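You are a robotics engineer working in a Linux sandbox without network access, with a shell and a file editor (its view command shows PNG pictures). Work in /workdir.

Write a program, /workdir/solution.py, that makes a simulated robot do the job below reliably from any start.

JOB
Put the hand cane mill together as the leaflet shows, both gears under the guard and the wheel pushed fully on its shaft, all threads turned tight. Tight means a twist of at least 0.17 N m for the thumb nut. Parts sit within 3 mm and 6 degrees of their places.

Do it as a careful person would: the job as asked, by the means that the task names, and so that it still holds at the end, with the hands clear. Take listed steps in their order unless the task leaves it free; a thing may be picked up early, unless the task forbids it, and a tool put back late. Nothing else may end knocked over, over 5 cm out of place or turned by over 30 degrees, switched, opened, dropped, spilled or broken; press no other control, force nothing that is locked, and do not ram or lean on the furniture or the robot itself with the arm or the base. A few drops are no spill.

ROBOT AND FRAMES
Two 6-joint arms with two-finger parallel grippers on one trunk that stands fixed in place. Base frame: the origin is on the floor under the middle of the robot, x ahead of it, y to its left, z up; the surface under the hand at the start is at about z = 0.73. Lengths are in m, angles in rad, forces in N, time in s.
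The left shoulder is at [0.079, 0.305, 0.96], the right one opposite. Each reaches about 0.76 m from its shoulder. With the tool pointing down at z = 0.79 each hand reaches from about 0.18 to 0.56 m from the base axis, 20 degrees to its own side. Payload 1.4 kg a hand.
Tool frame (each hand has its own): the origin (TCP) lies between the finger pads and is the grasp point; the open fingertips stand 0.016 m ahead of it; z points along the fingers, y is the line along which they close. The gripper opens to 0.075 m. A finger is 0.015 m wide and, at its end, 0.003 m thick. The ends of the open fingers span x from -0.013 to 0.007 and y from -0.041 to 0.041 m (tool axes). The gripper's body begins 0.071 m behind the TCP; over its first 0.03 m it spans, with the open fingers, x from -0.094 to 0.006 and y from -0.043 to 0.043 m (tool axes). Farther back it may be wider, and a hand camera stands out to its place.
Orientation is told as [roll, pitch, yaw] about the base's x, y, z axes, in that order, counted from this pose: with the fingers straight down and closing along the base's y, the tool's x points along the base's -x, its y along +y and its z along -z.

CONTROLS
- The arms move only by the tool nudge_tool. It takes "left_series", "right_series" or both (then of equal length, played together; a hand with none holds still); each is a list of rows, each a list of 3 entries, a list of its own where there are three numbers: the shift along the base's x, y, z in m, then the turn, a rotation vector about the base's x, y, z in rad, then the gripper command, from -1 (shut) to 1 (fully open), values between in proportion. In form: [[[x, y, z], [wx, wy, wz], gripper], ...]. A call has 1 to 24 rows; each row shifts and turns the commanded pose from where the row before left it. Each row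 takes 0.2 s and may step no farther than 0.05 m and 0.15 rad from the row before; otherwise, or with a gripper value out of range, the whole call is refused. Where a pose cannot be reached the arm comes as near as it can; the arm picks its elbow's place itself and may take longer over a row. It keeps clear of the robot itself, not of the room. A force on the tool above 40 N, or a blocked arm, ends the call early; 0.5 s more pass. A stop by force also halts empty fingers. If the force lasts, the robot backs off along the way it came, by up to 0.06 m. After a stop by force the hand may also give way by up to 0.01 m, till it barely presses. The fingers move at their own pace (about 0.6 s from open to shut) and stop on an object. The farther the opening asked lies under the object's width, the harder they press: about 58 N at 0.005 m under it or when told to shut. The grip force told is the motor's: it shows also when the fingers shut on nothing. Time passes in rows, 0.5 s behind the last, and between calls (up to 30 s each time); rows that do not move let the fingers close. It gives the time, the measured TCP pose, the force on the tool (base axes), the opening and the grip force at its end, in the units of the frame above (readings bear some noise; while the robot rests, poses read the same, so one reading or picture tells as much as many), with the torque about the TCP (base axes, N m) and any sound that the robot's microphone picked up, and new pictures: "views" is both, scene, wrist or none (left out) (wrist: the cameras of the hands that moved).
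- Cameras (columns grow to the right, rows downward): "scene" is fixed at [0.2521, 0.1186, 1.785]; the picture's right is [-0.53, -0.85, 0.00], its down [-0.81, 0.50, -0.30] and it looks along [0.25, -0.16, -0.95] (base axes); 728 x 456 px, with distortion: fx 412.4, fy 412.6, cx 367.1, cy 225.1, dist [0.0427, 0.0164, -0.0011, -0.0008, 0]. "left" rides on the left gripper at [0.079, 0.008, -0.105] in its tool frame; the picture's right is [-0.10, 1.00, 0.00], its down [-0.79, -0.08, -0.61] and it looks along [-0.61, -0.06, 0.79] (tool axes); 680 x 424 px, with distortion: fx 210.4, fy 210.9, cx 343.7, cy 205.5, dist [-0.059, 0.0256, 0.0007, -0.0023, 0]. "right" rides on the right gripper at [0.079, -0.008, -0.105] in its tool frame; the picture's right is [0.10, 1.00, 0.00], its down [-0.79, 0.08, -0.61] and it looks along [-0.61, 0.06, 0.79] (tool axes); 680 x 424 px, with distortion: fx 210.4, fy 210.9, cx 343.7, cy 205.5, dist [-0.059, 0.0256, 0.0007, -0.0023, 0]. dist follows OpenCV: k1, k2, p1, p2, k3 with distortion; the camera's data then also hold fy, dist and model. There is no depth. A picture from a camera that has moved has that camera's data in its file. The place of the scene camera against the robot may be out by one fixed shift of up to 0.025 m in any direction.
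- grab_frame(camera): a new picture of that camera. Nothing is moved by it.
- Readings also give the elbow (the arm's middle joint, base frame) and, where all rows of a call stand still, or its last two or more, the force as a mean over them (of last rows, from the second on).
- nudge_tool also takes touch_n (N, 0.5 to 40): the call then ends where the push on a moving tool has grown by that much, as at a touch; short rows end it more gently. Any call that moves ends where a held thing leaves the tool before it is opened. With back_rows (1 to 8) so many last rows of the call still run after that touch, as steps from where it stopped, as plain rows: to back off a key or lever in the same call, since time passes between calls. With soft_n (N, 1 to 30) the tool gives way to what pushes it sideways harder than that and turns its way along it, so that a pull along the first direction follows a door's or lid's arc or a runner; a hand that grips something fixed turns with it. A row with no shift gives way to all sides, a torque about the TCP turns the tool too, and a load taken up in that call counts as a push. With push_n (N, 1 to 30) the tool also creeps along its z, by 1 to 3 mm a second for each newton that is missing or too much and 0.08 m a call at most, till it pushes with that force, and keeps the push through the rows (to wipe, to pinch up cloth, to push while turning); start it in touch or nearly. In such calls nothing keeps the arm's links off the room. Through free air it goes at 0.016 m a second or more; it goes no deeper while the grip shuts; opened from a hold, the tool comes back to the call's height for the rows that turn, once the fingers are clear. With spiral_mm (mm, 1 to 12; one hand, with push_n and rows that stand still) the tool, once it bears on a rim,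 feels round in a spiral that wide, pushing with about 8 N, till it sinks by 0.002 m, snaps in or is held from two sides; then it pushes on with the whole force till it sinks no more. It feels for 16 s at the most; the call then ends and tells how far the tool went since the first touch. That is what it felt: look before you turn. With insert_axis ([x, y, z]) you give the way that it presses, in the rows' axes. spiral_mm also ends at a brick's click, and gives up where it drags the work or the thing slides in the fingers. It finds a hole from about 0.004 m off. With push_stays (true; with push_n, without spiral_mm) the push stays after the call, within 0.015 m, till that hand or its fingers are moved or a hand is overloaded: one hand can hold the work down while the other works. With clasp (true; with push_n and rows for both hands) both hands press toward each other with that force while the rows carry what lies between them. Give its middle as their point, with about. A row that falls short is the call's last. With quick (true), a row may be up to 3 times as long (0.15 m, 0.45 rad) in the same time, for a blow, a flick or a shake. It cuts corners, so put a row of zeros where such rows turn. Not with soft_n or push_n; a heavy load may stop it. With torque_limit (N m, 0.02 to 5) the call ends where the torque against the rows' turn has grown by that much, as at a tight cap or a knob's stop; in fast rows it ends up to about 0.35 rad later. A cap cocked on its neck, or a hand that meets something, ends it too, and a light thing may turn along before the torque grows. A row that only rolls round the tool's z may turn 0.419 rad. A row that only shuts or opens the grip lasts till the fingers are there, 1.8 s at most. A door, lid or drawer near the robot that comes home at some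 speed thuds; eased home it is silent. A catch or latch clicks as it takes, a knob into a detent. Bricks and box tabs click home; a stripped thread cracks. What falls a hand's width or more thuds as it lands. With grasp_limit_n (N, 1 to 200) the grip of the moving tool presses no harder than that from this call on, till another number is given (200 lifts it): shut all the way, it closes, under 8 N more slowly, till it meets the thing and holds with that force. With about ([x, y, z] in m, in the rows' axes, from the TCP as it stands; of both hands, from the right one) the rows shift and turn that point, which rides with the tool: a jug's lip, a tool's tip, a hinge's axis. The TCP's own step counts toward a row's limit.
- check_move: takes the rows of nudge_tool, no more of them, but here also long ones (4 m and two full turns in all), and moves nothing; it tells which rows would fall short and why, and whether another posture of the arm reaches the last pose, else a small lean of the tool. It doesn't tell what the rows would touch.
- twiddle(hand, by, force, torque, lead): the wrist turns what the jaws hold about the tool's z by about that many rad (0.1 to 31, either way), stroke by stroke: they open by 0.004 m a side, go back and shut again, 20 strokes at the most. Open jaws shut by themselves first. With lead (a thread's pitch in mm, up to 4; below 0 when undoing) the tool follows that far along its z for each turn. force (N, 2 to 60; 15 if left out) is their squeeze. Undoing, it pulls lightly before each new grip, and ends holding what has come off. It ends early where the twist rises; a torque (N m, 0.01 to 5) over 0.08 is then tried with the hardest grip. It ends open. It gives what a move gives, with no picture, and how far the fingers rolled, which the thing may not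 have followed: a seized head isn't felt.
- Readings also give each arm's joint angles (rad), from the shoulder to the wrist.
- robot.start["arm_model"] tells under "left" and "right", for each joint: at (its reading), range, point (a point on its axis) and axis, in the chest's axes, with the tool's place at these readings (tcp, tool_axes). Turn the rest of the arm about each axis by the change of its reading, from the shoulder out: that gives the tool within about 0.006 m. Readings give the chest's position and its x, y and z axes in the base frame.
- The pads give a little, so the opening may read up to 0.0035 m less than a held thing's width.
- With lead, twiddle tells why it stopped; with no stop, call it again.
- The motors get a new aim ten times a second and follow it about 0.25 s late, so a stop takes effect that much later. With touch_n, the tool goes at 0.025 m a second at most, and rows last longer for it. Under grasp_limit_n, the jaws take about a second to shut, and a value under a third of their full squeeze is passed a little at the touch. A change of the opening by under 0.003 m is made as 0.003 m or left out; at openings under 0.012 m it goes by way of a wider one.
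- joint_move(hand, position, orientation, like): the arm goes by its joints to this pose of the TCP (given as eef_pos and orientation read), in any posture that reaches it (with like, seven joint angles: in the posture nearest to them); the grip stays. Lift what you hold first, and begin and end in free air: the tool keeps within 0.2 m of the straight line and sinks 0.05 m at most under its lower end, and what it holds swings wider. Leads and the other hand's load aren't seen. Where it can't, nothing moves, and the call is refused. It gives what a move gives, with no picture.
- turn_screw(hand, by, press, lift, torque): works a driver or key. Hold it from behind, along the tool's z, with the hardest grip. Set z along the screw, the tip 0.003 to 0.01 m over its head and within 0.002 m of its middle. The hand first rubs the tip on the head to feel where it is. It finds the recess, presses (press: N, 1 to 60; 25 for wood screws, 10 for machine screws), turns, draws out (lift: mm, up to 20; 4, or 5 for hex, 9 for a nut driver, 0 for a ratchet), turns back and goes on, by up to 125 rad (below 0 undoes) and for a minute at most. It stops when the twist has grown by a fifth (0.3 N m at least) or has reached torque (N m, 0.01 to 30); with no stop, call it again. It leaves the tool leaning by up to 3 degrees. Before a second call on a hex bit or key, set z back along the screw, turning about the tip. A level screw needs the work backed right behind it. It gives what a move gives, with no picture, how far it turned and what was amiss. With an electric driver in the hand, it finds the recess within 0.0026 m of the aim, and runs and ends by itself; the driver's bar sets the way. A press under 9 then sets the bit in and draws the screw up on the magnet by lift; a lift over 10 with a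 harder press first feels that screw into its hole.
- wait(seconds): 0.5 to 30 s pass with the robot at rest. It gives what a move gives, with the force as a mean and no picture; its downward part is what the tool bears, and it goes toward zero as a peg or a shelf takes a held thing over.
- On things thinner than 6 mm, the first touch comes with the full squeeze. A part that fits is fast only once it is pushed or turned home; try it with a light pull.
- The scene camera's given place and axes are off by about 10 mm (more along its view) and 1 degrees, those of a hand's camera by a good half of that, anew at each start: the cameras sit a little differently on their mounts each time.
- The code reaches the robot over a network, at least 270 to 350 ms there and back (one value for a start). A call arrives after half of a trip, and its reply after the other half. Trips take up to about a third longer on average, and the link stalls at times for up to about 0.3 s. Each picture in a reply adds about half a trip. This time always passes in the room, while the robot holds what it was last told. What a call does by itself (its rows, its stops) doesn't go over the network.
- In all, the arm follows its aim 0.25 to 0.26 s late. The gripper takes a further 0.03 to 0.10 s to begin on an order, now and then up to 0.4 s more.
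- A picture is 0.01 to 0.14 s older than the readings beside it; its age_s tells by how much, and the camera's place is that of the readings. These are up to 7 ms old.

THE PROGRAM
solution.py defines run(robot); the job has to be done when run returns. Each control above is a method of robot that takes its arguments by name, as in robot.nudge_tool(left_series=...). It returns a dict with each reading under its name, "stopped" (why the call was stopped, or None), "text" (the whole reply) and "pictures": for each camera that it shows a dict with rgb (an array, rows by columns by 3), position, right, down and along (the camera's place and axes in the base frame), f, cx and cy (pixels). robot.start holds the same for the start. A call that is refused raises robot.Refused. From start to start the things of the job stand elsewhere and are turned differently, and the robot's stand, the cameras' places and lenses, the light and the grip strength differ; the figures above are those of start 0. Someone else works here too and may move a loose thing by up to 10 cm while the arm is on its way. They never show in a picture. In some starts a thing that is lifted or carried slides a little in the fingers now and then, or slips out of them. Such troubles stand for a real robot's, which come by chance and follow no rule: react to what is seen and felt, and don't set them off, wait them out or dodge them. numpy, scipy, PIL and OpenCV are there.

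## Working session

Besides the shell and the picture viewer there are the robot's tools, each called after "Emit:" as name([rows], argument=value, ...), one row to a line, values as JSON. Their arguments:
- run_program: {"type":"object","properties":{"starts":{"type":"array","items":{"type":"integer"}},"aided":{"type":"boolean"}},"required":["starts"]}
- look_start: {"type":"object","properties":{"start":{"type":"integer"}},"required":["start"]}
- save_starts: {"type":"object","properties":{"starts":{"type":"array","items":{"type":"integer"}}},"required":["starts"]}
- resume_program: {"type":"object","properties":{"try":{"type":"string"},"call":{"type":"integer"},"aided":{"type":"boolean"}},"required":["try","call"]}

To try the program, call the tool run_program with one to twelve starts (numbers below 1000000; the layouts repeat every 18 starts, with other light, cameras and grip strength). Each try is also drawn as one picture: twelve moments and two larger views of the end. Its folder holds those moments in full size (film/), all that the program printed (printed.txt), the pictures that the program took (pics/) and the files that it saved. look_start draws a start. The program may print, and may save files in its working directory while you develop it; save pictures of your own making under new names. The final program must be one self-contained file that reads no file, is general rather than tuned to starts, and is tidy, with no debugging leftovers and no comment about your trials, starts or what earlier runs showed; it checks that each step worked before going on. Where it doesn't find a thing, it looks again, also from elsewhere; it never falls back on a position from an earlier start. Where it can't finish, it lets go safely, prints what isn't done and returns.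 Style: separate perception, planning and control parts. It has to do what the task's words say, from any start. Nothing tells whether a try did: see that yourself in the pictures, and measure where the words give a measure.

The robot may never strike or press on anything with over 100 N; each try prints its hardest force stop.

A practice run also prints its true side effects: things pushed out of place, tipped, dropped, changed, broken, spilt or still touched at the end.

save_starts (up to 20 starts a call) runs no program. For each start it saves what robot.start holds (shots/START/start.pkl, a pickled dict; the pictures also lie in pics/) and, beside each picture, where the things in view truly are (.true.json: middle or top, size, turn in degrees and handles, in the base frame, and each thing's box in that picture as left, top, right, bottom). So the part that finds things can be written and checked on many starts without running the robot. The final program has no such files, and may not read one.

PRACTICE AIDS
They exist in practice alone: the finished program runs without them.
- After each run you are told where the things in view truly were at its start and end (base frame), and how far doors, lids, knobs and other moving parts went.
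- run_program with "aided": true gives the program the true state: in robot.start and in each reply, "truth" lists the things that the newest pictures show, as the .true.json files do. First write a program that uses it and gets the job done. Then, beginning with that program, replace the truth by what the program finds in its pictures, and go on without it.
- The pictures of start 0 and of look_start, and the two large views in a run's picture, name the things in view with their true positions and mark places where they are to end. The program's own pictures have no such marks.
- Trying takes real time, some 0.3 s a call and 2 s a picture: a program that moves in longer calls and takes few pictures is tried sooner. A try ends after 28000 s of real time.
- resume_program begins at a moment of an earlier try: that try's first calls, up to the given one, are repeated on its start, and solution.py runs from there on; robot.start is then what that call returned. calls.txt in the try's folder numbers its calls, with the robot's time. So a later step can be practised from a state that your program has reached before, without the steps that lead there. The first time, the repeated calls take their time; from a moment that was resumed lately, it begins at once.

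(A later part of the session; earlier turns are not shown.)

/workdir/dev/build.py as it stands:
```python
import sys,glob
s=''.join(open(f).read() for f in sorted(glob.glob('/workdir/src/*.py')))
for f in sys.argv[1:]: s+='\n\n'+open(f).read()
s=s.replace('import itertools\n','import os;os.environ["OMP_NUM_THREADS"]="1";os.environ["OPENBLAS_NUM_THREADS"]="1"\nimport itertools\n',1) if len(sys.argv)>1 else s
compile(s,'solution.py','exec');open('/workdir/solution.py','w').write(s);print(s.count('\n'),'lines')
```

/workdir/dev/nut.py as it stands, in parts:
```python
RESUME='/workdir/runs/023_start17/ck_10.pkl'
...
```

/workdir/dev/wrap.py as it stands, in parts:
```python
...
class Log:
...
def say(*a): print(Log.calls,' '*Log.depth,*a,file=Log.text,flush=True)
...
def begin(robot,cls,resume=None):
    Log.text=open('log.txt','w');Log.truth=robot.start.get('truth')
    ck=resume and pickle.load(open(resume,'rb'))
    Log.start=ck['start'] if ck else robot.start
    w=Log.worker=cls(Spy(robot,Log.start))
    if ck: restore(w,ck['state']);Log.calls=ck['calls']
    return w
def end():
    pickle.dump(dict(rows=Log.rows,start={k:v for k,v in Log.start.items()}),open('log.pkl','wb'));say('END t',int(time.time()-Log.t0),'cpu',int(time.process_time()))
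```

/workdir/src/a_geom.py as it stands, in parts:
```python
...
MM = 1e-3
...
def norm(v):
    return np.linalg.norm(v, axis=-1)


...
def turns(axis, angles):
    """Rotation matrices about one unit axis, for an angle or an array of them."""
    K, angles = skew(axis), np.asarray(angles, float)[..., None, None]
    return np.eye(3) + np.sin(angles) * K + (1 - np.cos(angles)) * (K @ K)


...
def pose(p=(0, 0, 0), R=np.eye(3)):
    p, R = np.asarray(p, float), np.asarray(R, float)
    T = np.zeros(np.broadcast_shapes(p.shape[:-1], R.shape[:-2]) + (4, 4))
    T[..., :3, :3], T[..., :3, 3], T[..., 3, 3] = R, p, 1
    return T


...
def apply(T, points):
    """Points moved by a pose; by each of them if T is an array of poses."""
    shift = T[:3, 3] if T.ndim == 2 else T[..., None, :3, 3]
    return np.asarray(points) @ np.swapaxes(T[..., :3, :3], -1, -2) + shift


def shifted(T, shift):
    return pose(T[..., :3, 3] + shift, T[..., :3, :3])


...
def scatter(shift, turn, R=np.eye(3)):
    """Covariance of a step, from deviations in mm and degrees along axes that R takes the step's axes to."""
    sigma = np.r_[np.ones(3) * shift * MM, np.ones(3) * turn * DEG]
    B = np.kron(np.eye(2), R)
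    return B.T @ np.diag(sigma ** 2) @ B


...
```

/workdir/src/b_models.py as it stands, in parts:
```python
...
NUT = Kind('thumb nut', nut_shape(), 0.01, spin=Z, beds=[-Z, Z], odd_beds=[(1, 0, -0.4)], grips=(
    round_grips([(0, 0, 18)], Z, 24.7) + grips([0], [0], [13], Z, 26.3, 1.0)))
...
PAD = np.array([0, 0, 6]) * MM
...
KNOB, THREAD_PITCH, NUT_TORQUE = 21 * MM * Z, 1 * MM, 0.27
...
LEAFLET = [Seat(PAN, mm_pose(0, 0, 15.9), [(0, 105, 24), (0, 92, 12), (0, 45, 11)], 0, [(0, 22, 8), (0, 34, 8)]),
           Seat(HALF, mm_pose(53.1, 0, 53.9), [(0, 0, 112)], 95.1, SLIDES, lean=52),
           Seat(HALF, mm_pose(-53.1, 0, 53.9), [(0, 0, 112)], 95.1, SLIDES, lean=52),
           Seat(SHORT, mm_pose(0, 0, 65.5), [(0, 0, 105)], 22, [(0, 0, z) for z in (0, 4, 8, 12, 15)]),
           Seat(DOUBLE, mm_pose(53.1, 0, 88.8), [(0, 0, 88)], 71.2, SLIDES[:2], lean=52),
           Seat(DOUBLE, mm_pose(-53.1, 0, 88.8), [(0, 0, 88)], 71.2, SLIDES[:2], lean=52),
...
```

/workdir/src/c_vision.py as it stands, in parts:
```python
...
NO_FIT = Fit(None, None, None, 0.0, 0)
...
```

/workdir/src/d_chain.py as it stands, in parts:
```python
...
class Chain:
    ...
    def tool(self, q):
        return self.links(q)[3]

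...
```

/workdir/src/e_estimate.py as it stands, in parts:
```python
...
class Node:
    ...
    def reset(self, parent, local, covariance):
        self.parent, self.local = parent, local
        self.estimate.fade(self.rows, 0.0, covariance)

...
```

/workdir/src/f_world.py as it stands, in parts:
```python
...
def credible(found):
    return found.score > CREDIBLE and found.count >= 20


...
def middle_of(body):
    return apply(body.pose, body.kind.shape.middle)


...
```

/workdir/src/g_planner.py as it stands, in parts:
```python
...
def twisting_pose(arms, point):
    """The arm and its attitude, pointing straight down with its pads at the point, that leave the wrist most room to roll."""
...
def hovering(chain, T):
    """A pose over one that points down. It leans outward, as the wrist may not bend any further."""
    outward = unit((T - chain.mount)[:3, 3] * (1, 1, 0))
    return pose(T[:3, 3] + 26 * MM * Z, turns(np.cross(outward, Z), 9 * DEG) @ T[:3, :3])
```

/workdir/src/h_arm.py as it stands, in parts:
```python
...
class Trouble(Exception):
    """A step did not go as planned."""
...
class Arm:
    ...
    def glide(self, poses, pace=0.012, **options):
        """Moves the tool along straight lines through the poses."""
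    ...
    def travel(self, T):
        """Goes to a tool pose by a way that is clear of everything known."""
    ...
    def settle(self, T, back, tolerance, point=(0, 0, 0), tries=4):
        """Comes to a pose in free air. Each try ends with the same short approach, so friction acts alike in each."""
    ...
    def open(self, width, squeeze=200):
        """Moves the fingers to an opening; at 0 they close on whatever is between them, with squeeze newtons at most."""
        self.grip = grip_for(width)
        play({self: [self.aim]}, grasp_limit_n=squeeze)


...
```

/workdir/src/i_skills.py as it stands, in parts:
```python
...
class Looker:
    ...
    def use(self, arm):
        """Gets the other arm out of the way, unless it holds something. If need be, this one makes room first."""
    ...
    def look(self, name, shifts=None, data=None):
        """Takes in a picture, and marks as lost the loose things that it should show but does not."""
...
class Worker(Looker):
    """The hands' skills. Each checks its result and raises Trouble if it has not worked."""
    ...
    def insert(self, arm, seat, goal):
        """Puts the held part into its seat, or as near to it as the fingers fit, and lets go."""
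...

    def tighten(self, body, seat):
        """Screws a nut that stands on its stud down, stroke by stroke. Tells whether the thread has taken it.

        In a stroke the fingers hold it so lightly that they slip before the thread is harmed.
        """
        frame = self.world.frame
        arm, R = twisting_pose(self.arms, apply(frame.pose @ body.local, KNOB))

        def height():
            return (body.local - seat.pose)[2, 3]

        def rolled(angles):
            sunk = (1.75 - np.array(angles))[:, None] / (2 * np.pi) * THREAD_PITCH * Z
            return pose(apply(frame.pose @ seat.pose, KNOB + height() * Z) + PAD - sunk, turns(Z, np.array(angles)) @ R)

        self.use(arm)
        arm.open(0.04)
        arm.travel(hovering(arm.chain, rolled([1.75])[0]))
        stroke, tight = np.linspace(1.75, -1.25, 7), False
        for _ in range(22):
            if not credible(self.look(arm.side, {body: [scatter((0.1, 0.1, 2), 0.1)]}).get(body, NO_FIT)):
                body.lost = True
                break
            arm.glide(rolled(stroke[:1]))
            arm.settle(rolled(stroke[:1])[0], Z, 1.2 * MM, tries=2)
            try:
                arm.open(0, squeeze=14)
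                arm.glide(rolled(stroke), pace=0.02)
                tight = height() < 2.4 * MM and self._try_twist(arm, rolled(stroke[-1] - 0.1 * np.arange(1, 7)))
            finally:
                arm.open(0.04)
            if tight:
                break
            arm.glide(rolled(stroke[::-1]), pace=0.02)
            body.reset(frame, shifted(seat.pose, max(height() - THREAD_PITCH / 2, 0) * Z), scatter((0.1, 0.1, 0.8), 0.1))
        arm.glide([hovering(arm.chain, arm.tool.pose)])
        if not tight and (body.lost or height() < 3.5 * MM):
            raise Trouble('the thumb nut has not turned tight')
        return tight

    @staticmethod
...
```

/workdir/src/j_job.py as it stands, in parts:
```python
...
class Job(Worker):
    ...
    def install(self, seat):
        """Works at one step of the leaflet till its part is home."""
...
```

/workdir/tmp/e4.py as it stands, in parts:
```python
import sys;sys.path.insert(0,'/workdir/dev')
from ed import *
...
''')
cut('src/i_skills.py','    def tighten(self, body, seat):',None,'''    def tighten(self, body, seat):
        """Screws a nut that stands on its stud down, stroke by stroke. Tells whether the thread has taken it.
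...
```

```bash
cd /workdir; cat src/j_job.py
```

```text
# ======================================================================================
# The job
# ======================================================================================
Deviation = namedtuple('Deviation', 'rest shift short aside turn')


def deviation(frame, body, seat):
    """How a part differs from the nearest like pose of its seat, in the frame's axes."""
    kind, T = body.kind, inv(frame.pose) @ body.pose
    rests, spin = seat.pose @ kind.twins, Z if kind is WHEEL else kind.spin
    rest = rests[np.argmax(np.einsum('kij,ij->k', rests[:, :3, :3], T[:3, :3]))]
    if spin is not None:
        rest = pose(rest[:3, 3], aligning(T[:3, :3] @ spin, rest[:3, :3] @ spin) @ T[:3, :3])
    shift = apply(T, kind.shape.middle) - apply(rest, kind.shape.middle)
    out = unit(np.array(seat.lead[-1], float)) if seat.depth else Z
    return Deviation(rest, shift, shift @ out, norm(shift - shift @ out * out), norm(rotvec(rest[:3, :3].T @ T[:3, :3])))


def is_home(kind, off):
    """Whether a part is home. A seat guides a part that is fully in, but for the pan, which has play all round."""
    if kind is PAN:
        return off.short < 1.6 * MM and off.turn < 3 * DEG and (off.aside < 2.1 * MM or norm(off.shift[:2] * (0.3, 1)) < 1.3 * MM)
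    return -5 * MM < off.short < 1.9 * MM and off.aside < 3.8 * MM and off.turn < 5 * DEG


class Job(Worker):
    """Goes through the leaflet, step by step."""

    def __init__(self, robot):
        super().__init__(robot)
        self.vain_searches, self.last_trouble = Counter(), ''

    def choose(self, seat):
        """The spare part that best suits a seat: the right way up, and on the seat's side."""
        world = self.world
        side = np.sign((world.frame.pose[:3, :3] @ seat.pose[:3, 3])[1])
        spare = [body for body in world.parts if body.kind is seat.kind and not body.seat]
        return max(spare, key=lambda body: body.pose[2, 2] * seat.pose[2, 2] + side * body.pose[1, 3] - 9 * body.lost)

    def goals(self, seat, twins):
        """The ways into a seat. The wheel's hole has to line up with the flats of its shaft."""
        rests = self.world.shaft.local @ ON_SHAFT if seat.kind is WHEEL else seat.pose @ twins
        return seat_goals(seat, self.world.frame.pose, rests)

    def spots(self, body, count=10):
        return Ground(free_space(self.world, skip=[body]), self.world.trays).spots(body.kind.shape.radius, count)

    def find_strays(self):
        """Looks for whatever has gone from its place, so that the hands keep clear of it."""
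        self.get_free()
        if self.world.frame.lost:
            self.locate_frame()
        for body in self.world.parts:
            if body.lost and self.vain_searches[body] < 2 and not any(arm.load for arm in self.arms):
                self.vain_searches[body] += 1
                self.locate(body)
                del self.vain_searches[body]

    def recover(self, trouble):
        """Notes what has slipped out of the hands."""
        if str(trouble) != self.last_trouble:
            print(f'Trying again: {trouble}.')
        self.last_trouble = str(trouble)
        for arm in self.arms:
            if arm.emptied:
                arm.load.lost = True
                self.world.release(arm.load)
                self.look(arm.side)

    def place_frame(self):
        """Stands the frame where the hands reach all round it."""
        world, frame = self.world, self.world.frame
        for attempt in range(10):
            try:
                self.find_strays()
                space = free_space(world, skip=[frame])
                floor = Ground(space, world.trays)
                site = work_site(floor, self.arms, frame.pose)
                step = step_between(frame.pose, site)
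                if max(norm(step[:2]) / 0.011, abs(step[5]) / (4 * DEG)) < max(attempt / 3, 1):
                    return
                legs = carrying_legs(self.arms, space, frame_path(floor, frame.pose, site))
                if legs is None:
                    raise Trouble('the hands cannot carry the frame')
                self.carry_frame(legs)
            except Trouble as trouble:
                self.recover(trouble)
        raise Trouble('the frame could not be stood in front of the robot')

    def fetch(self, body, seat, tried):
        """Picks a part up with the first grasp of its best route to the seat, and gives the goals of that leg."""
        if seat.kind is WHEEL:
            self.read_shaft()
        frame, poses, space = self.world.frame, Grasps.of(body.kind).poses, free_space(self.world, skip=[body])
        shunned = sum(1.5 * np.exp(-(norm((poses - grasp)[:, :3].reshape(-1, 12)) / 0.6) ** 2) for grasp in tried)
        leads, shift = np.array(seat.lead) * MM, deviation(frame, body, seat).shift
        leads = leads[norm(leads) > norm(shift) + 5 * MM] - shift
        lift = lifting_way(space, body.kind.shape, body.pose, leads @ frame.pose[:3, :3].T)
        routers = (Router(self.arms, space, body.kind, lift, self.goals(seat, SAME[None]), self.spots(body, count), shunned)
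                   for count in (10, 36))
        leg = next(filter(None, map(Router.first_leg, routers)), None) or slanted_leg(self.arms, space, body.kind, lift)
        if leg is None:
            body.lost = True
            raise Trouble(f'there is no way to bring the {body.kind.name} to its seat')
        tried.append(leg.grasp)
        self.pick(body, leg, lift)
        return [leg.goal] if leg.goal else []

    def deliver(self, arm, seat=None, planned=()):
        """Takes the held part to the planned goal or, if the grasp has changed too much, to the next best."""
        body, kind, width = arm.load, arm.load.kind, arm.tool.opening
        space, grasp = free_space(self.world, arm.tool), inv(body.local)

        def choices():
            if planned and not body.lost:
                yield kind, planned
                yield kind, self.goals(seat, kind.twins)
            if not body.lost:
                yield kind, table_goals(kind, self.spots(body))
            yield None, hanging_goals(kind, body.local, width, self.spots(body))

        for obstacle, goals in choices():
            goal = reachable_goal(arm, space, obstacle, goals, grasp, width)
            if goal:
                return self.set_down(arm, goal.way) if goal.rest is None else self.insert(arm, seat, goal)
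        raise Trouble(f'there is no place to put the {kind.name} down')

    def examine(self, body, seat):
        """How a part that has been put in sits. What looks wrong from the hand is looked at from elsewhere too."""
        shifts = {body: [scatter(1.5, 2), scatter((1, 1, 7), 2, body.local[:3, :3]), scatter(6, 8)]}
        arm = min(self.arms, key=lambda arm: norm((arm.tool.pose - body.pose)[:3, 3]))
        fits, used, offs = self.look(arm.side, shifts), [unit(middle_of(body) - apply(arm.tool.pose, EYE))], []
        while True:
            found = fits.get(body, NO_FIT)
            if credible(found) and found.count > 30:
                offs.append(deviation(self.world.frame, body, seat))
                if is_home(body.kind, offs[-1]) or len(offs) > 1 or offs[-1].aside > 12 * MM or body.kind is NUT:
                    return offs[-1]
            if len(used) > 3:
                break
            try:
                fits, ray = self.inspect(middle_of(body), 0.08, used, shifts)
            except Trouble:
                break
            used.append(ray)
        if not offs:
            body.lost = True
            raise Trouble(f'the {body.kind.name} is not in its seat')
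        return offs[-1]

    def finish(self, body, seat):
        """Brings a part that has been put in fully home, if a push or a twist can. Tells whether it is home."""
        for attempt in range(5):
            off = self.examine(body, seat)
            place = apply(body.local, body.kind.shape.middle)
            if body.kind is NUT:
                return off.aside < 4 * MM and off.short < 12 * MM and off.turn < 20 * DEG and self.tighten(body, seat)
            if is_home(body.kind, off):
                return True
            if body.kind is PAN and off.turn < 15 * DEG and abs(off.shift[0]) < 8 * MM and attempt < 4:
                side = np.sign(off.shift[1])
                distance = abs(off.shift[1]) + (attempt > 0 and off.short > 1.6 * MM) * MM
                self.push(body, distance, place + (0, side * 49 * MM, 3 * MM), -side * Y, X, 0.04)
            elif body.kind in (HALF, DOUBLE) and off.aside < 4 * MM and off.turn < 8 * DEG and attempt < 2:
                self.push(body, off.short + MM, place + body.kind.shape.high[2] * Z - 3 * MM * Z, -Z, Y, 0.017)
            else:
                break
        return False

    def install(self, seat):
        """Works at one step of the leaflet till its part is home."""
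        world, body, planned, tried = self.world, self.choose(seat), [], []
        for _ in range(32):
            try:
                self.find_strays()
                arm = next((arm for arm in self.arms if arm.load), None)
                if arm:
                    goals, planned = planned, []
                    self.deliver(arm, seat, goals)
                    continue
                if body.lost:
                    body = self.choose(seat)
                if body.lost:
                    break
                if body.parent is world.frame and self.finish(body, seat):
                    world.constrain(world.frame, body, deviation(world.frame, body, seat).rest, scatter(1.0, 1.0))
                    body.seat = seat
                    return
                planned = self.fetch(body, seat, tried)
            except Trouble as trouble:
                self.recover(trouble)
        raise Trouble(f'the {body.kind.name} could not be put in')

    def review(self):
        """Looks once more at the parts that nothing holds, and puts right what has shifted."""
        for body in self.world.parts:
            if body.kind in (CHUTE, GUARD, WHEEL):
                seat, body.seat = body.seat, None
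                self.install(seat)

    def assemble(self):
        self.survey()
        self.place_frame()
        for seat in LEAFLET:
            self.install(seat)
        self.review()

    def stand_down(self):
        """Puts down what the hands hold, and takes them clear."""
        for _ in range(6):
            try:
                self.get_free()
                for arm in self.arms:
                    if arm.load:
                        self.deliver(arm)
                return self.use(None)
            except Trouble as trouble:
                self.recover(trouble)
        for arm in self.arms:
            if arm.load and arm.tool.pose[2, 3] < TABLE + 0.06:
                arm.open(FULL_OPENING)

    def undone(self):
        return [seat.kind.name for seat in LEAFLET if not any(body.seat is seat for body in self.world.parts)]


def run(robot):
    job = Job(robot)
    try:
        job.assemble()
    except Trouble as trouble:
        print(f'Giving up: {trouble}.')
    finally:
        job.stand_down()
    print(f'Not put in: {", ".join(job.undone())}.' if job.undone() else 'The mill is put together.')
```

```bash
cd /workdir; grep -n "NUT_TORQUE\|THREAD_PITCH\|^KNOB" src/*.py; python - <<'E'
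import sys;sys.path.insert(0,'/workdir/dev');from ed import *
s=open('src/i_skills.py').read()
i=s.index('    def tighten(self, body, seat):')
s=s[:i]+'''    def tighten(self, body, seat):
        """Screws a nut that stands on its stud down, stroke by stroke. Tells whether the thread has taken it.

        At first the fingers hold it so lightly that they slip before the thread is harmed. The last turns go by feel.
        """
        frame = self.world.frame
        arm, R = twisting_pose(self.arms, apply(frame.pose @ body.local, KNOB))

        def height():
            return (body.local - seat.pose)[2, 3]

        def rolled(angles):
            sunk = (STROKE[0] - np.array(angles))[:, None] / (2 * np.pi) * THREAD_PITCH * Z
            return pose(apply(frame.pose @ seat.pose, KNOB + height() * Z) + PAD - sunk, turns(Z, np.array(angles)) @ R)

        self.use(arm)
        arm.open(0.04)
        arm.travel(hovering(arm.chain, rolled(STROKE)[0]))
        tight = False
        for _ in range(22):
            if not credible(self.look(arm.side, {body: [scatter((0.1, 0.1, 2), 0.1)]}).get(body, NO_FIT)):
                body.lost = True
                break
            arm.glide(rolled(STROKE[:1]))
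            arm.settle(rolled(STROKE)[0], Z, 1.2 * MM, tries=2)
            try:
                if height() < 3 * MM:
                    tight = self._twist_by_feel(arm, rolled)
                else:
                    arm.open(0, squeeze=14)
                    arm.glide(rolled(STROKE), pace=0.02)
            finally:
                arm.open(0.04)
            if tight:
                break
            arm.glide(rolled(STROKE[::-1]), pace=0.02)
            body.reset(frame, shifted(seat.pose, max(height() - THREAD_PITCH / 2, 0) * Z), scatter((0.1, 0.1, 0.8), 0.1))
        arm.glide([hovering(arm.chain, arm.tool.pose)])
        if not tight and (body.lost or height() < 3.5 * MM):
            raise Trouble('the thumb nut has not turned tight')
        return tight

    @staticmethod
    def _twist_by_feel(arm, rolled):
        """Makes a stroke with the full grip, in steps that shorten as the twist grows. Tells whether it has grown enough."""
        arm.open(0)
        angle, twists = STROKE[0], [0.0]
        while angle > STROKE[-1] and sorted(twists)[-2:][0] < NUT_TORQUE:
            angle -= 0.3 if len(twists) > 2 and max(twists[-2:]) < NUT_TORQUE / 2 else 0.1
            arm.glide(rolled([max(angle, STROKE[-1])]), pace=0.02)
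            twists.append(arm.reply[arm.side + '_torque'][2])
        return sorted(twists)[-2] >= NUT_TORQUE
'''
open('src/i_skills.py','w').write(s)
E
grep -n -B2 -A4 "^NUT_TORQUE\|NUT_TORQUE =\|NUT_TORQUE," src/b_models.py; cat dev/full.py; cat dev/wrap.py | head -120
```

```text
src/b_models.py:208:KNOB, THREAD_PITCH, NUT_TORQUE = 21 * MM * Z, 1 * MM, 0.27
src/i_skills.py:451:            sunk = (1.75 - np.array(angles))[:, None] / (2 * np.pi) * THREAD_PITCH * Z
src/i_skills.py:473:            body.reset(frame, shifted(seat.pose, max(height() - THREAD_PITCH / 2, 0) * Z), scatter((0.1, 0.1, 0.8), 0.1))
src/i_skills.py:486:            felt += arm.reply[arm.side + '_torque'][2] > NUT_TORQUE
206-UP_SIDE_DOWN = HALF_TURNS['x']
207-ON_SHAFT = mm_pose(68, 0, 0, np.c_[Y, Z, X]) @ pose(R=turns(Z, np.arange(6) * 60 * DEG))
208:KNOB, THREAD_PITCH, NUT_TORQUE = 21 * MM * Z, 1 * MM, 0.27
209-SLIDES = [(0, 0, 0), (0, 0, 6), (0, 0, 12), (0, 0, 18)]
210-LEAFLET = [Seat(PAN, mm_pose(0, 0, 15.9), [(0, 105, 24), (0, 92, 12), (0, 45, 11)], 0, [(0, 22, 8), (0, 34, 8)]),
211-           Seat(HALF, mm_pose(53.1, 0, 53.9), [(0, 0, 112)], 95.1, SLIDES, lean=52),
212-           Seat(HALF, mm_pose(-53.1, 0, 53.9), [(0, 0, 112)], 95.1, SLIDES, lean=52),
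RESUME='/workdir/runs/023_start17/ck_10.pkl'
def run(robot):
    w=begin(robot,Job,RESUME)
    try:
        if not RESUME: w.survey();checkpoint(w,'survey');w.place_frame()
        for k,seat in enumerate(LEAFLET):
            if not any(b.seat is seat for b in w.world.parts): checkpoint(w,k);w.install(seat)
        w.review()
    except Exception as e: say(traceback.format_exc());print('failed',repr(e));checkpoint(w,'fail')
    try: w.stand_down();w.look('scene');checkpoint(w,'end')
    except Exception as e: say(traceback.format_exc());print('failed',repr(e))
    finally: print('undone',w.undone());end()
import pickle,time,os,sys,traceback
np.set_printoptions(precision=1,suppress=True,linewidth=200)
U6=np.r_[[1e3]*3,[1/DEG]*3]
class Log:
    rows=[];text=None;calls=0;truth=None;worker=None;t0=time.time();depth=0
def say(*a): print(Log.calls,' '*Log.depth,*a,file=Log.text,flush=True)
class Spy:
    def __init__(s,robot,start=None): s.r=robot;s.start=start or robot.start;s.Refused=robot.Refused
    def __getattr__(s,n):
        def f(**k):
            Log.calls+=1;r=getattr(s.r,n)(**k)
            if r.get('truth'): Log.truth=r['truth'];Log.carry=bool(Log.worker) and Log.worker.arms[0].tool.load>1;moved(r['truth'])
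            if n!='grab_frame':
                Log.rows.append(dict(call=Log.calls,kind=n,args=k,reply={a:b for a,b in r.items() if a!='pictures' and (a!='text' or r['stopped'] or n!='nudge_tool')}))
                snd=[l for l in r['text'].split('\n') if 'sound' in l.lower() or 'heard' in l.lower()]
                snd+=[l for l in r['text'].split('\n') if 'out of reach' in l]
                if r['stopped'] or snd or n!='nudge_tool': say('!!',n,r['stopped'],snd,r.get('fingers rolled',''))
            else: Log.pic=r['pictures']
            return r
        return f
def state(w):
    W=w.world;N=W.estimate.nodes;ix=lambda n:None if n is None else N.index(n)
    plain=lambda o,skip:{k:v for k,v in vars(o).items() if k not in skip}
    return dict(P=W.estimate.covariance.copy(),fl=dict(W.finger_looks),
      nodes=[dict(plain(n,('estimate','chain','parent','kind','seat','rows')),**({} if isinstance(n,Tool) else dict(parent=ix(n.parent))),**(dict(seat=None if n.seat is None else [s is n.seat for s in LEAFLET].index(True)) if isinstance(n,Body) else {})) for n in N],
      arms=[dict(aim=a.aim,goal=a.goal,trim=a.trim,grip=a.grip,held_width=a.held_width,dropped=a.dropped) for a in w.arms])
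def restore(w,s):
    W=w.world;N=W.estimate.nodes;W.finger_looks=dict(s['fl'])
    if 'P' in s: W.estimate.covariance=s['P'].copy()
    for n,d in zip(N,s['nodes']):
        d=dict(d)
        if 'parent' in d: d['parent']=None if d['parent'] is None else N[d['parent']]
        if d.get('seat') is not None: d['seat']=LEAFLET[d['seat']]
        vars(n).update(d)
        if isinstance(n,Tool) and not s.get('old'): n.chain.adjust(n.errors[0])
    for a,d in zip(w.arms,s['arms']): vars(a).update(d)
def truth_rel(w):
    T=Log.truth or [];f=[t for t in T if t['name']=='cane mill frame']
    if not f: return ''
    f=f[0];TF=flat_pose(*f['centre'][:2],TABLE,f['yaw']*DEG)
    return ' '.join(f"{t['name'].split()[-2][:3]}{(apply(inv(TF),t['centre'])*1e3).round().astype(int)}t{t['tilt']}{'y%d'%(t['yaw']-f['yaw']) if 'nut' in t['name'] else ''}" for t in T if t is not f and norm(apply(inv(TF),t['centre'])[:2])<.125)+f" F{f['centre'][:2]}{f['yaw']}"
def checkpoint(w,tag):
    say('TRUTH',truth_rel(w))
    pickle.dump(dict(state=state(w),calls=Log.calls,start=Log.start),open(f'ck_{tag}.pkl','wb'));say('CHECKPOINT',tag,'call',Log.calls,'t',int(time.time()-Log.t0),'cpu',int(time.process_time()))
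def nm(a):
    if isinstance(a,Body): return a.kind.name.replace(' ','_')+str(Log.worker.world.bodies.index(a))
    if isinstance(a,Arm): return a.side
    if isinstance(a,Leg): return f'{a.arm.side} w{a.width*1e3:.0f} g{a.grasp[:3,3]*1e3} z{(a.grasp[:3,2]*100).round().astype(int)} '+('slanted' if a.slanted else 'seat' if a.goal.rest is not None else f'to {a.goal.way[-1][:3,3]*1e3}')
    if isinstance(a,Seat): return a.kind.name
    if isinstance(a,Fit): return f'fit {a.score:.2f}/{a.count}'
    if isinstance(a,np.ndarray): return str(a*1e3) if a.size<7 else ''
    return f'{a:.4g}' if isinstance(a,float) else str(a) if isinstance(a,(str,int)) else ''
def trace(cls,name,after=None,quiet=False):
    f=getattr(cls,name)
    def g(self,*a,**k):
        if not quiet: say(name,*[nm(x) for x in a])
        Log.depth+=1
        try: r=f(self,*a,**k)
        except Trouble as e: say('TROUBLE',name,e);raise
        finally: Log.depth-=1
        if after: after(self,r,*a,**k)
        return r
    setattr(cls,name,g)
def after_look(w,fits,name,shifts=None,data=None):
    s=state(w);del s['P']
    Log.rows.append(dict(call=Log.calls if data is None else 0,kind='look',name=name,state=s,truth=Log.truth,meta={k:v for k,v in (data or Log.pic[name]).items() if k!='rgb'}))
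    B=w.world.bodies
    say('look',name,' '.join(f"{'*' if shifts and b in shifts else ''}{b.kind.name[:3]}{B.index(b)}:{f.score*100:.0f}/{f.count}{'L' if b.lost else ''}{'U' if b.held and b.unsure else ''}" for b,f in fits.items() if f.count>=20 or shifts and b in shifts))
_play=play
def play(aims,**k):
    try: _play(aims,**k)
    finally:
        r=next(iter(aims)).reply
        for a,rows in aims.items(): say(' >',a.side[0],len(rows),'p',a.tool.pose[:3,3]*1e3,'lag',a.lag()*1e3,rotvec(a.chain.tool(a.goal)[:3,:3]@a.chain.tool(a.tool.q)[:3,:3].T)/DEG,'F',np.array(r[a.side+'_ft_force']),'w %.1f'%(a.tool.opening*1e3),'tz %.2f'%r[a.side+'_torque'][2])
if not getattr(Worker,'traced',0):
    Worker.traced=1
    trace(Looker,'look',after_look,True)
    trace(World,'search',lambda w,r,b,*a:say(' ->',*[nm(f)+str(apply(f.pose,b.kind.shape.middle)*1e3) for f in r[:3]]))
    trace(World,'adopt')
    _tri=World.triangulate
    def tri(w,b,shots):
        L=b.local;_tri(w,b,shots);say('triangulate',step_between(L,b.local)*U6)
    World.triangulate=tri
    trace(Router,'first_leg',lambda s,r:say('route',''.join('LR'[h[0]] for h in s.hops),'%.1f'%s.cost),True)
    trace(Job,'examine',lambda s,r,*a:say('OFF',r.shift*1e3,'%.1f'%(r.turn/DEG)))
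    for cls in (Looker,Worker,Job):
        for n,f in list(vars(cls).items()):
            if callable(f) and n not in('look','use','goals','spots','choose','watch','__init__','spot','examine','_hunches','find_strays','undone') and not isinstance(f,staticmethod): trace(cls,n,lambda s,r,*a,**k:r is not None and not isinstance(r,(tuple,dict,list,np.ndarray)) and not callable(r) and say(' =',nm(r) or r))
def moved(T):
    """Logs things that jump while no hand holds them."""
    W=Log.worker.world if Log.worker else None
    held=[middle_of(b) for b in W.parts if b.held] if W else []
    for t in T:
        c=np.array(t['centre']);old=Log.seen.setdefault(t['name'],[])
        d=[norm(c-o) for o in old];many={'half bearing':4,'double bearing':2,'thumb nut':2}.get(t['name'],1)
        if not d or (min(d)>.004 and len(old)<many): old.append(c);continue
        k=int(np.argmin(d))
        if d[k]>.004 and not any(norm(c-h)<.04 for h in held) and not Log.carry: say('MOVED',t['name'],old[k]*1e3,c*1e3,'tilt',t['tilt'])
        if many==1 or d[k]<=.004: old[k]=c
        else: old.append(c)
Log.seen={};Log.carry=False
def begin(robot,cls,resume=None):
    Log.text=open('log.txt','w');Log.truth=robot.start.get('truth')
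    ck=resume and pickle.load(open(resume,'rb'))
    Log.start=ck['start'] if ck else robot.start
    w=Log.worker=cls(Spy(robot,Log.start))
    if ck: restore(w,ck['state']);Log.calls=ck['calls']
    return w
def end():
    pickle.dump(dict(rows=Log.rows,start={k:v for k,v in Log.start.items()}),open('log.pkl','wb'));say('END t',int(time.time()-Log.t0),'cpu',int(time.process_time()))
```

```bash
cd /workdir; python - <<'E'
import sys;sys.path.insert(0,'/workdir/dev');from ed import *
sub('src/b_models.py',"KNOB, THREAD_PITCH, NUT_TORQUE = 21 * MM * Z, 1 * MM, 0.27","KNOB, THREAD_PITCH, NUT_TORQUE, STROKE = 21 * MM * Z, 1 * MM, 0.32, np.linspace(1.75, -1.25, 7)")
s=open('src/i_skills.py').read()
i=s.index("        angle, twists = STROKE[0], [0.0]")
s=s[:i]+'''        angle, twists = STROKE[0], [0.0, 0.0]
        while angle > STROKE[-1] and sorted(twists)[-2] < NUT_TORQUE:
            loose = len(twists) > 3 and max(twists[-2:]) < NUT_TORQUE / 2
            angle = max(angle - (0.3 if loose else 0.1), STROKE[-1])
            arm.glide(rolled([angle]), pace=0.02)
            twists.append(arm.reply[arm.side + '_torque'][2])
        return sorted(twists)[-2] >= NUT_TORQUE
'''
open('src/i_skills.py','w').write(s)
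open('dev/nut.py','w').write('''RESUME='/workdir/runs/023_start17/ck_10.pkl'
def nut_truth(w,body):
    t=min([t for t in Log.truth if t['name']=='thumb nut'],key=lambda t:norm(t['centre']-middle_of(body)));return t['centre'],t['yaw'],t['tilt']
_try=Worker._twist_by_feel
def tt(arm,steps):
    w=Log.worker;body=min([b for b in w.world.parts if b.kind is NUT],key=lambda b:norm(middle_of(b)-arm.tool.pose[:3,3]))
    ok=_try(arm,steps);w.robot.grab_frame(camera=arm.side);say('NUT after try',ok,nut_truth(w,body),'h',(body.local[2,3]-.145)*1e3)
    return ok
Worker._twist_by_feel=staticmethod(tt)
def run(robot):
    w=begin(robot,Job,RESUME)
    try: w.install(LEAFLET[10]);w.install(LEAFLET[11])
    except Exception as e: say(traceback.format_exc())
    finally: end()
''')
E
python dev/build.py dev/wrap.py dev/nut.py
```

```text
3052 lines
```

Emit:
resume_program(try="023_start17", call=748, aided=true)

```text
start 17: the program ran to its end; ended at 2330 s after 502 calls; force stops 0; side effects: none; picture: runs/028_start17/film.png
truly, at the start (base frame, m): cane mill frame middle [0.513, 0.048, 0.809], turned 179.0 degrees; juice pan middle [0.685, 0.407, 0.746], turned -88.0 degrees; half bearing middle [0.499, 0.234, 0.748], turned -88.0 degrees; double bearing middle [0.496, 0.299, 0.759], turned -88.0 degrees; half bearing middle [0.494, 0.364, 0.748], turned -88.0 degrees; half bearing middle [0.48, -0.18, 0.748], turned -90.0 degrees; double bearing middle [0.479, -0.245, 0.759], turned -90.0 degrees; half bearing middle [0.479, -0.31, 0.748], turned -90.0 degrees; short roller middle [0.572, 0.383, 0.767], turned -178.0 degrees; long roller middle [0.558, -0.273, 0.767], turned 180.0 degrees; gear guard middle [0.706, 0.272, 0.808], turned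 -88.0 degrees; mill top plate middle [0.671, -0.366, 0.747], turned 0.0 degrees; hand wheel middle [0.677, -0.223, 0.765], turned 60.0 degrees; feed chute middle [0.661, 0.164, 0.743], turned -11.0 degrees; thumb nut middle [0.491, 0.429, 0.749], turned -88.0 degrees; thumb nut middle [0.478, -0.375, 0.749], turned -90.0 degrees
truly, at the end (base frame, m): cane mill frame middle [0.345, 0.092, 0.809], turned -40.0 degrees; juice pan middle [0.344, 0.093, 0.756], turned 139.0 degrees; half bearing middle [0.305, 0.126, 0.854], turned -40.0 degrees; short roller middle [0.341, 0.096, 0.796], turned -130.0 degrees; long roller middle [0.352, 0.088, 0.842], turned -130.0 degrees; gear guard middle [0.706, 0.272, 0.808], turned -88.0 degrees; mill top plate middle [0.346, 0.092, 0.878], turned 140.0 degrees; hand wheel middle [0.677, -0.223, 0.765], turned 60.0 degrees; feed chute middle [0.661, 0.164, 0.743], turned -11.0 degrees; thumb nut middle [0.289, 0.108, 0.888], turned 180.0 degrees; thumb nut middle [0.401, 0.076, 0.888], turned 175.0 degrees; second mill tray middle [0.592, -0.281, 0.749], turned -90.0 degrees; first mill tray middle [0.608, 0.339, 0.749], turned -88.0 degrees
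```

```bash
cd /workdir; grep -E "NUT|!!|TROUBLE|ended early" runs/028_start17/log.txt | cut -c1-150; for c in $(grep "NUT after try True" runs/028_start17/log.txt | cut -d' ' -f1); do awk -v c=$c '$1>=c-12 && $1<=c' runs/028_start17/log.txt | grep -o "F \[.*"; echo; done
```

```text
907     NUT after try False ([0.401, 0.076, 0.891], 101.0, 0) h 2.9479059408534516
926     NUT after try False ([0.401, 0.076, 0.89], -71.0, 0) h 2.5556810533711727
945     NUT after try False ([0.401, 0.076, 0.89], 120.0, 0) h 1.9173879714988462
964     NUT after try False ([0.401, 0.076, 0.889], -53.0, 0) h 1.5075857581965113
985     NUT after try False ([0.401, 0.076, 0.889], 135.0, 0) h 0.8991957257160899
1005     NUT after try False ([0.401, 0.076, 0.888], -35.0, 0) h 0.43729505728840046
1025     NUT after try True ([0.401, 0.076, 0.888], 175.0, 0) h -0.10296668326065239
1169     NUT after try False ([0.289, 0.108, 0.89], 119.0, 0) h 2.7423279488378305
1188     NUT after try False ([0.289, 0.108, 0.889], -53.0, 0) h 2.202855006218196
1207     NUT after try False ([0.289, 0.108, 0.889], 136.0, 0) h 1.684766668792581
1228     NUT after try False ([0.289, 0.108, 0.888], -34.0, 0) h 1.3305614094700768
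1248     NUT after try True ([0.289, 0.108, 0.888], -180.0, 0) h 0.820444250666269
F [-4.1  1.9  0. ] w 22.9 tz 0.05
F [-2.2  0.1 -1. ] w 22.9 tz 0.03
F [-1.1 -0.2  0.5] w 22.9 tz 0.02
F [-2.6  1.3 -2.3] w 22.9 tz 0.02
F [ 3.6 -1.9  2.4] w 22.9 tz 0.02
F [-4.4  3.1 -1.6] w 22.9 tz 0.05
F [ 3.7 -4.   2. ] w 22.9 tz 0.09
F [-4.3  2.9 -1.9] w 22.9 tz 0.18
F [ 3.3 -2.5  2.2] w 22.9 tz 0.28
F [-0.3 -1.5 -0.5] w 22.9 tz 0.26
F [-0.5 -1.6  1. ] w 22.9 tz 0.35
F [ 2.2 -2.7  3.1] w 22.9 tz 0.42

F [-2.5  1.8  0.1] w 23.3 tz 0.04
F [-3.9  1.4 -0.5] w 23.3 tz 0.02
F [-3.4  2.1 -1.2] w 23.3 tz 0.08
F [-3.7  0.2 -1.7] w 23.3 tz 0.03
F [-0.2 -0.5 -1.9] w 23.3 tz 0.04
F [ 0.8 -0.3 -0.5] w 23.3 tz 0.09
F [-1.   2.  -2.5] w 23.3 tz 0.05
F [1.5 0.2 0.8] w 23.3 tz 0.14
F [ 1.9  1.1 -2.3] w 23.3 tz 0.23
F [ 0.2 -2.9  0.5] w 23.3 tz 0.30
F [ 0.1 -0.5  1.8] w 23.3 tz 0.37
F [ 1.6 -2.4  1.4] w 23.3 tz 0.46
```

```bash
cd /workdir; sed -i "1s/.*/RESUME=None/" dev/full.py; python dev/build.py dev/wrap.py dev/full.py; cp -r src old/src_ctx14a
```

```text
3050 lines
```

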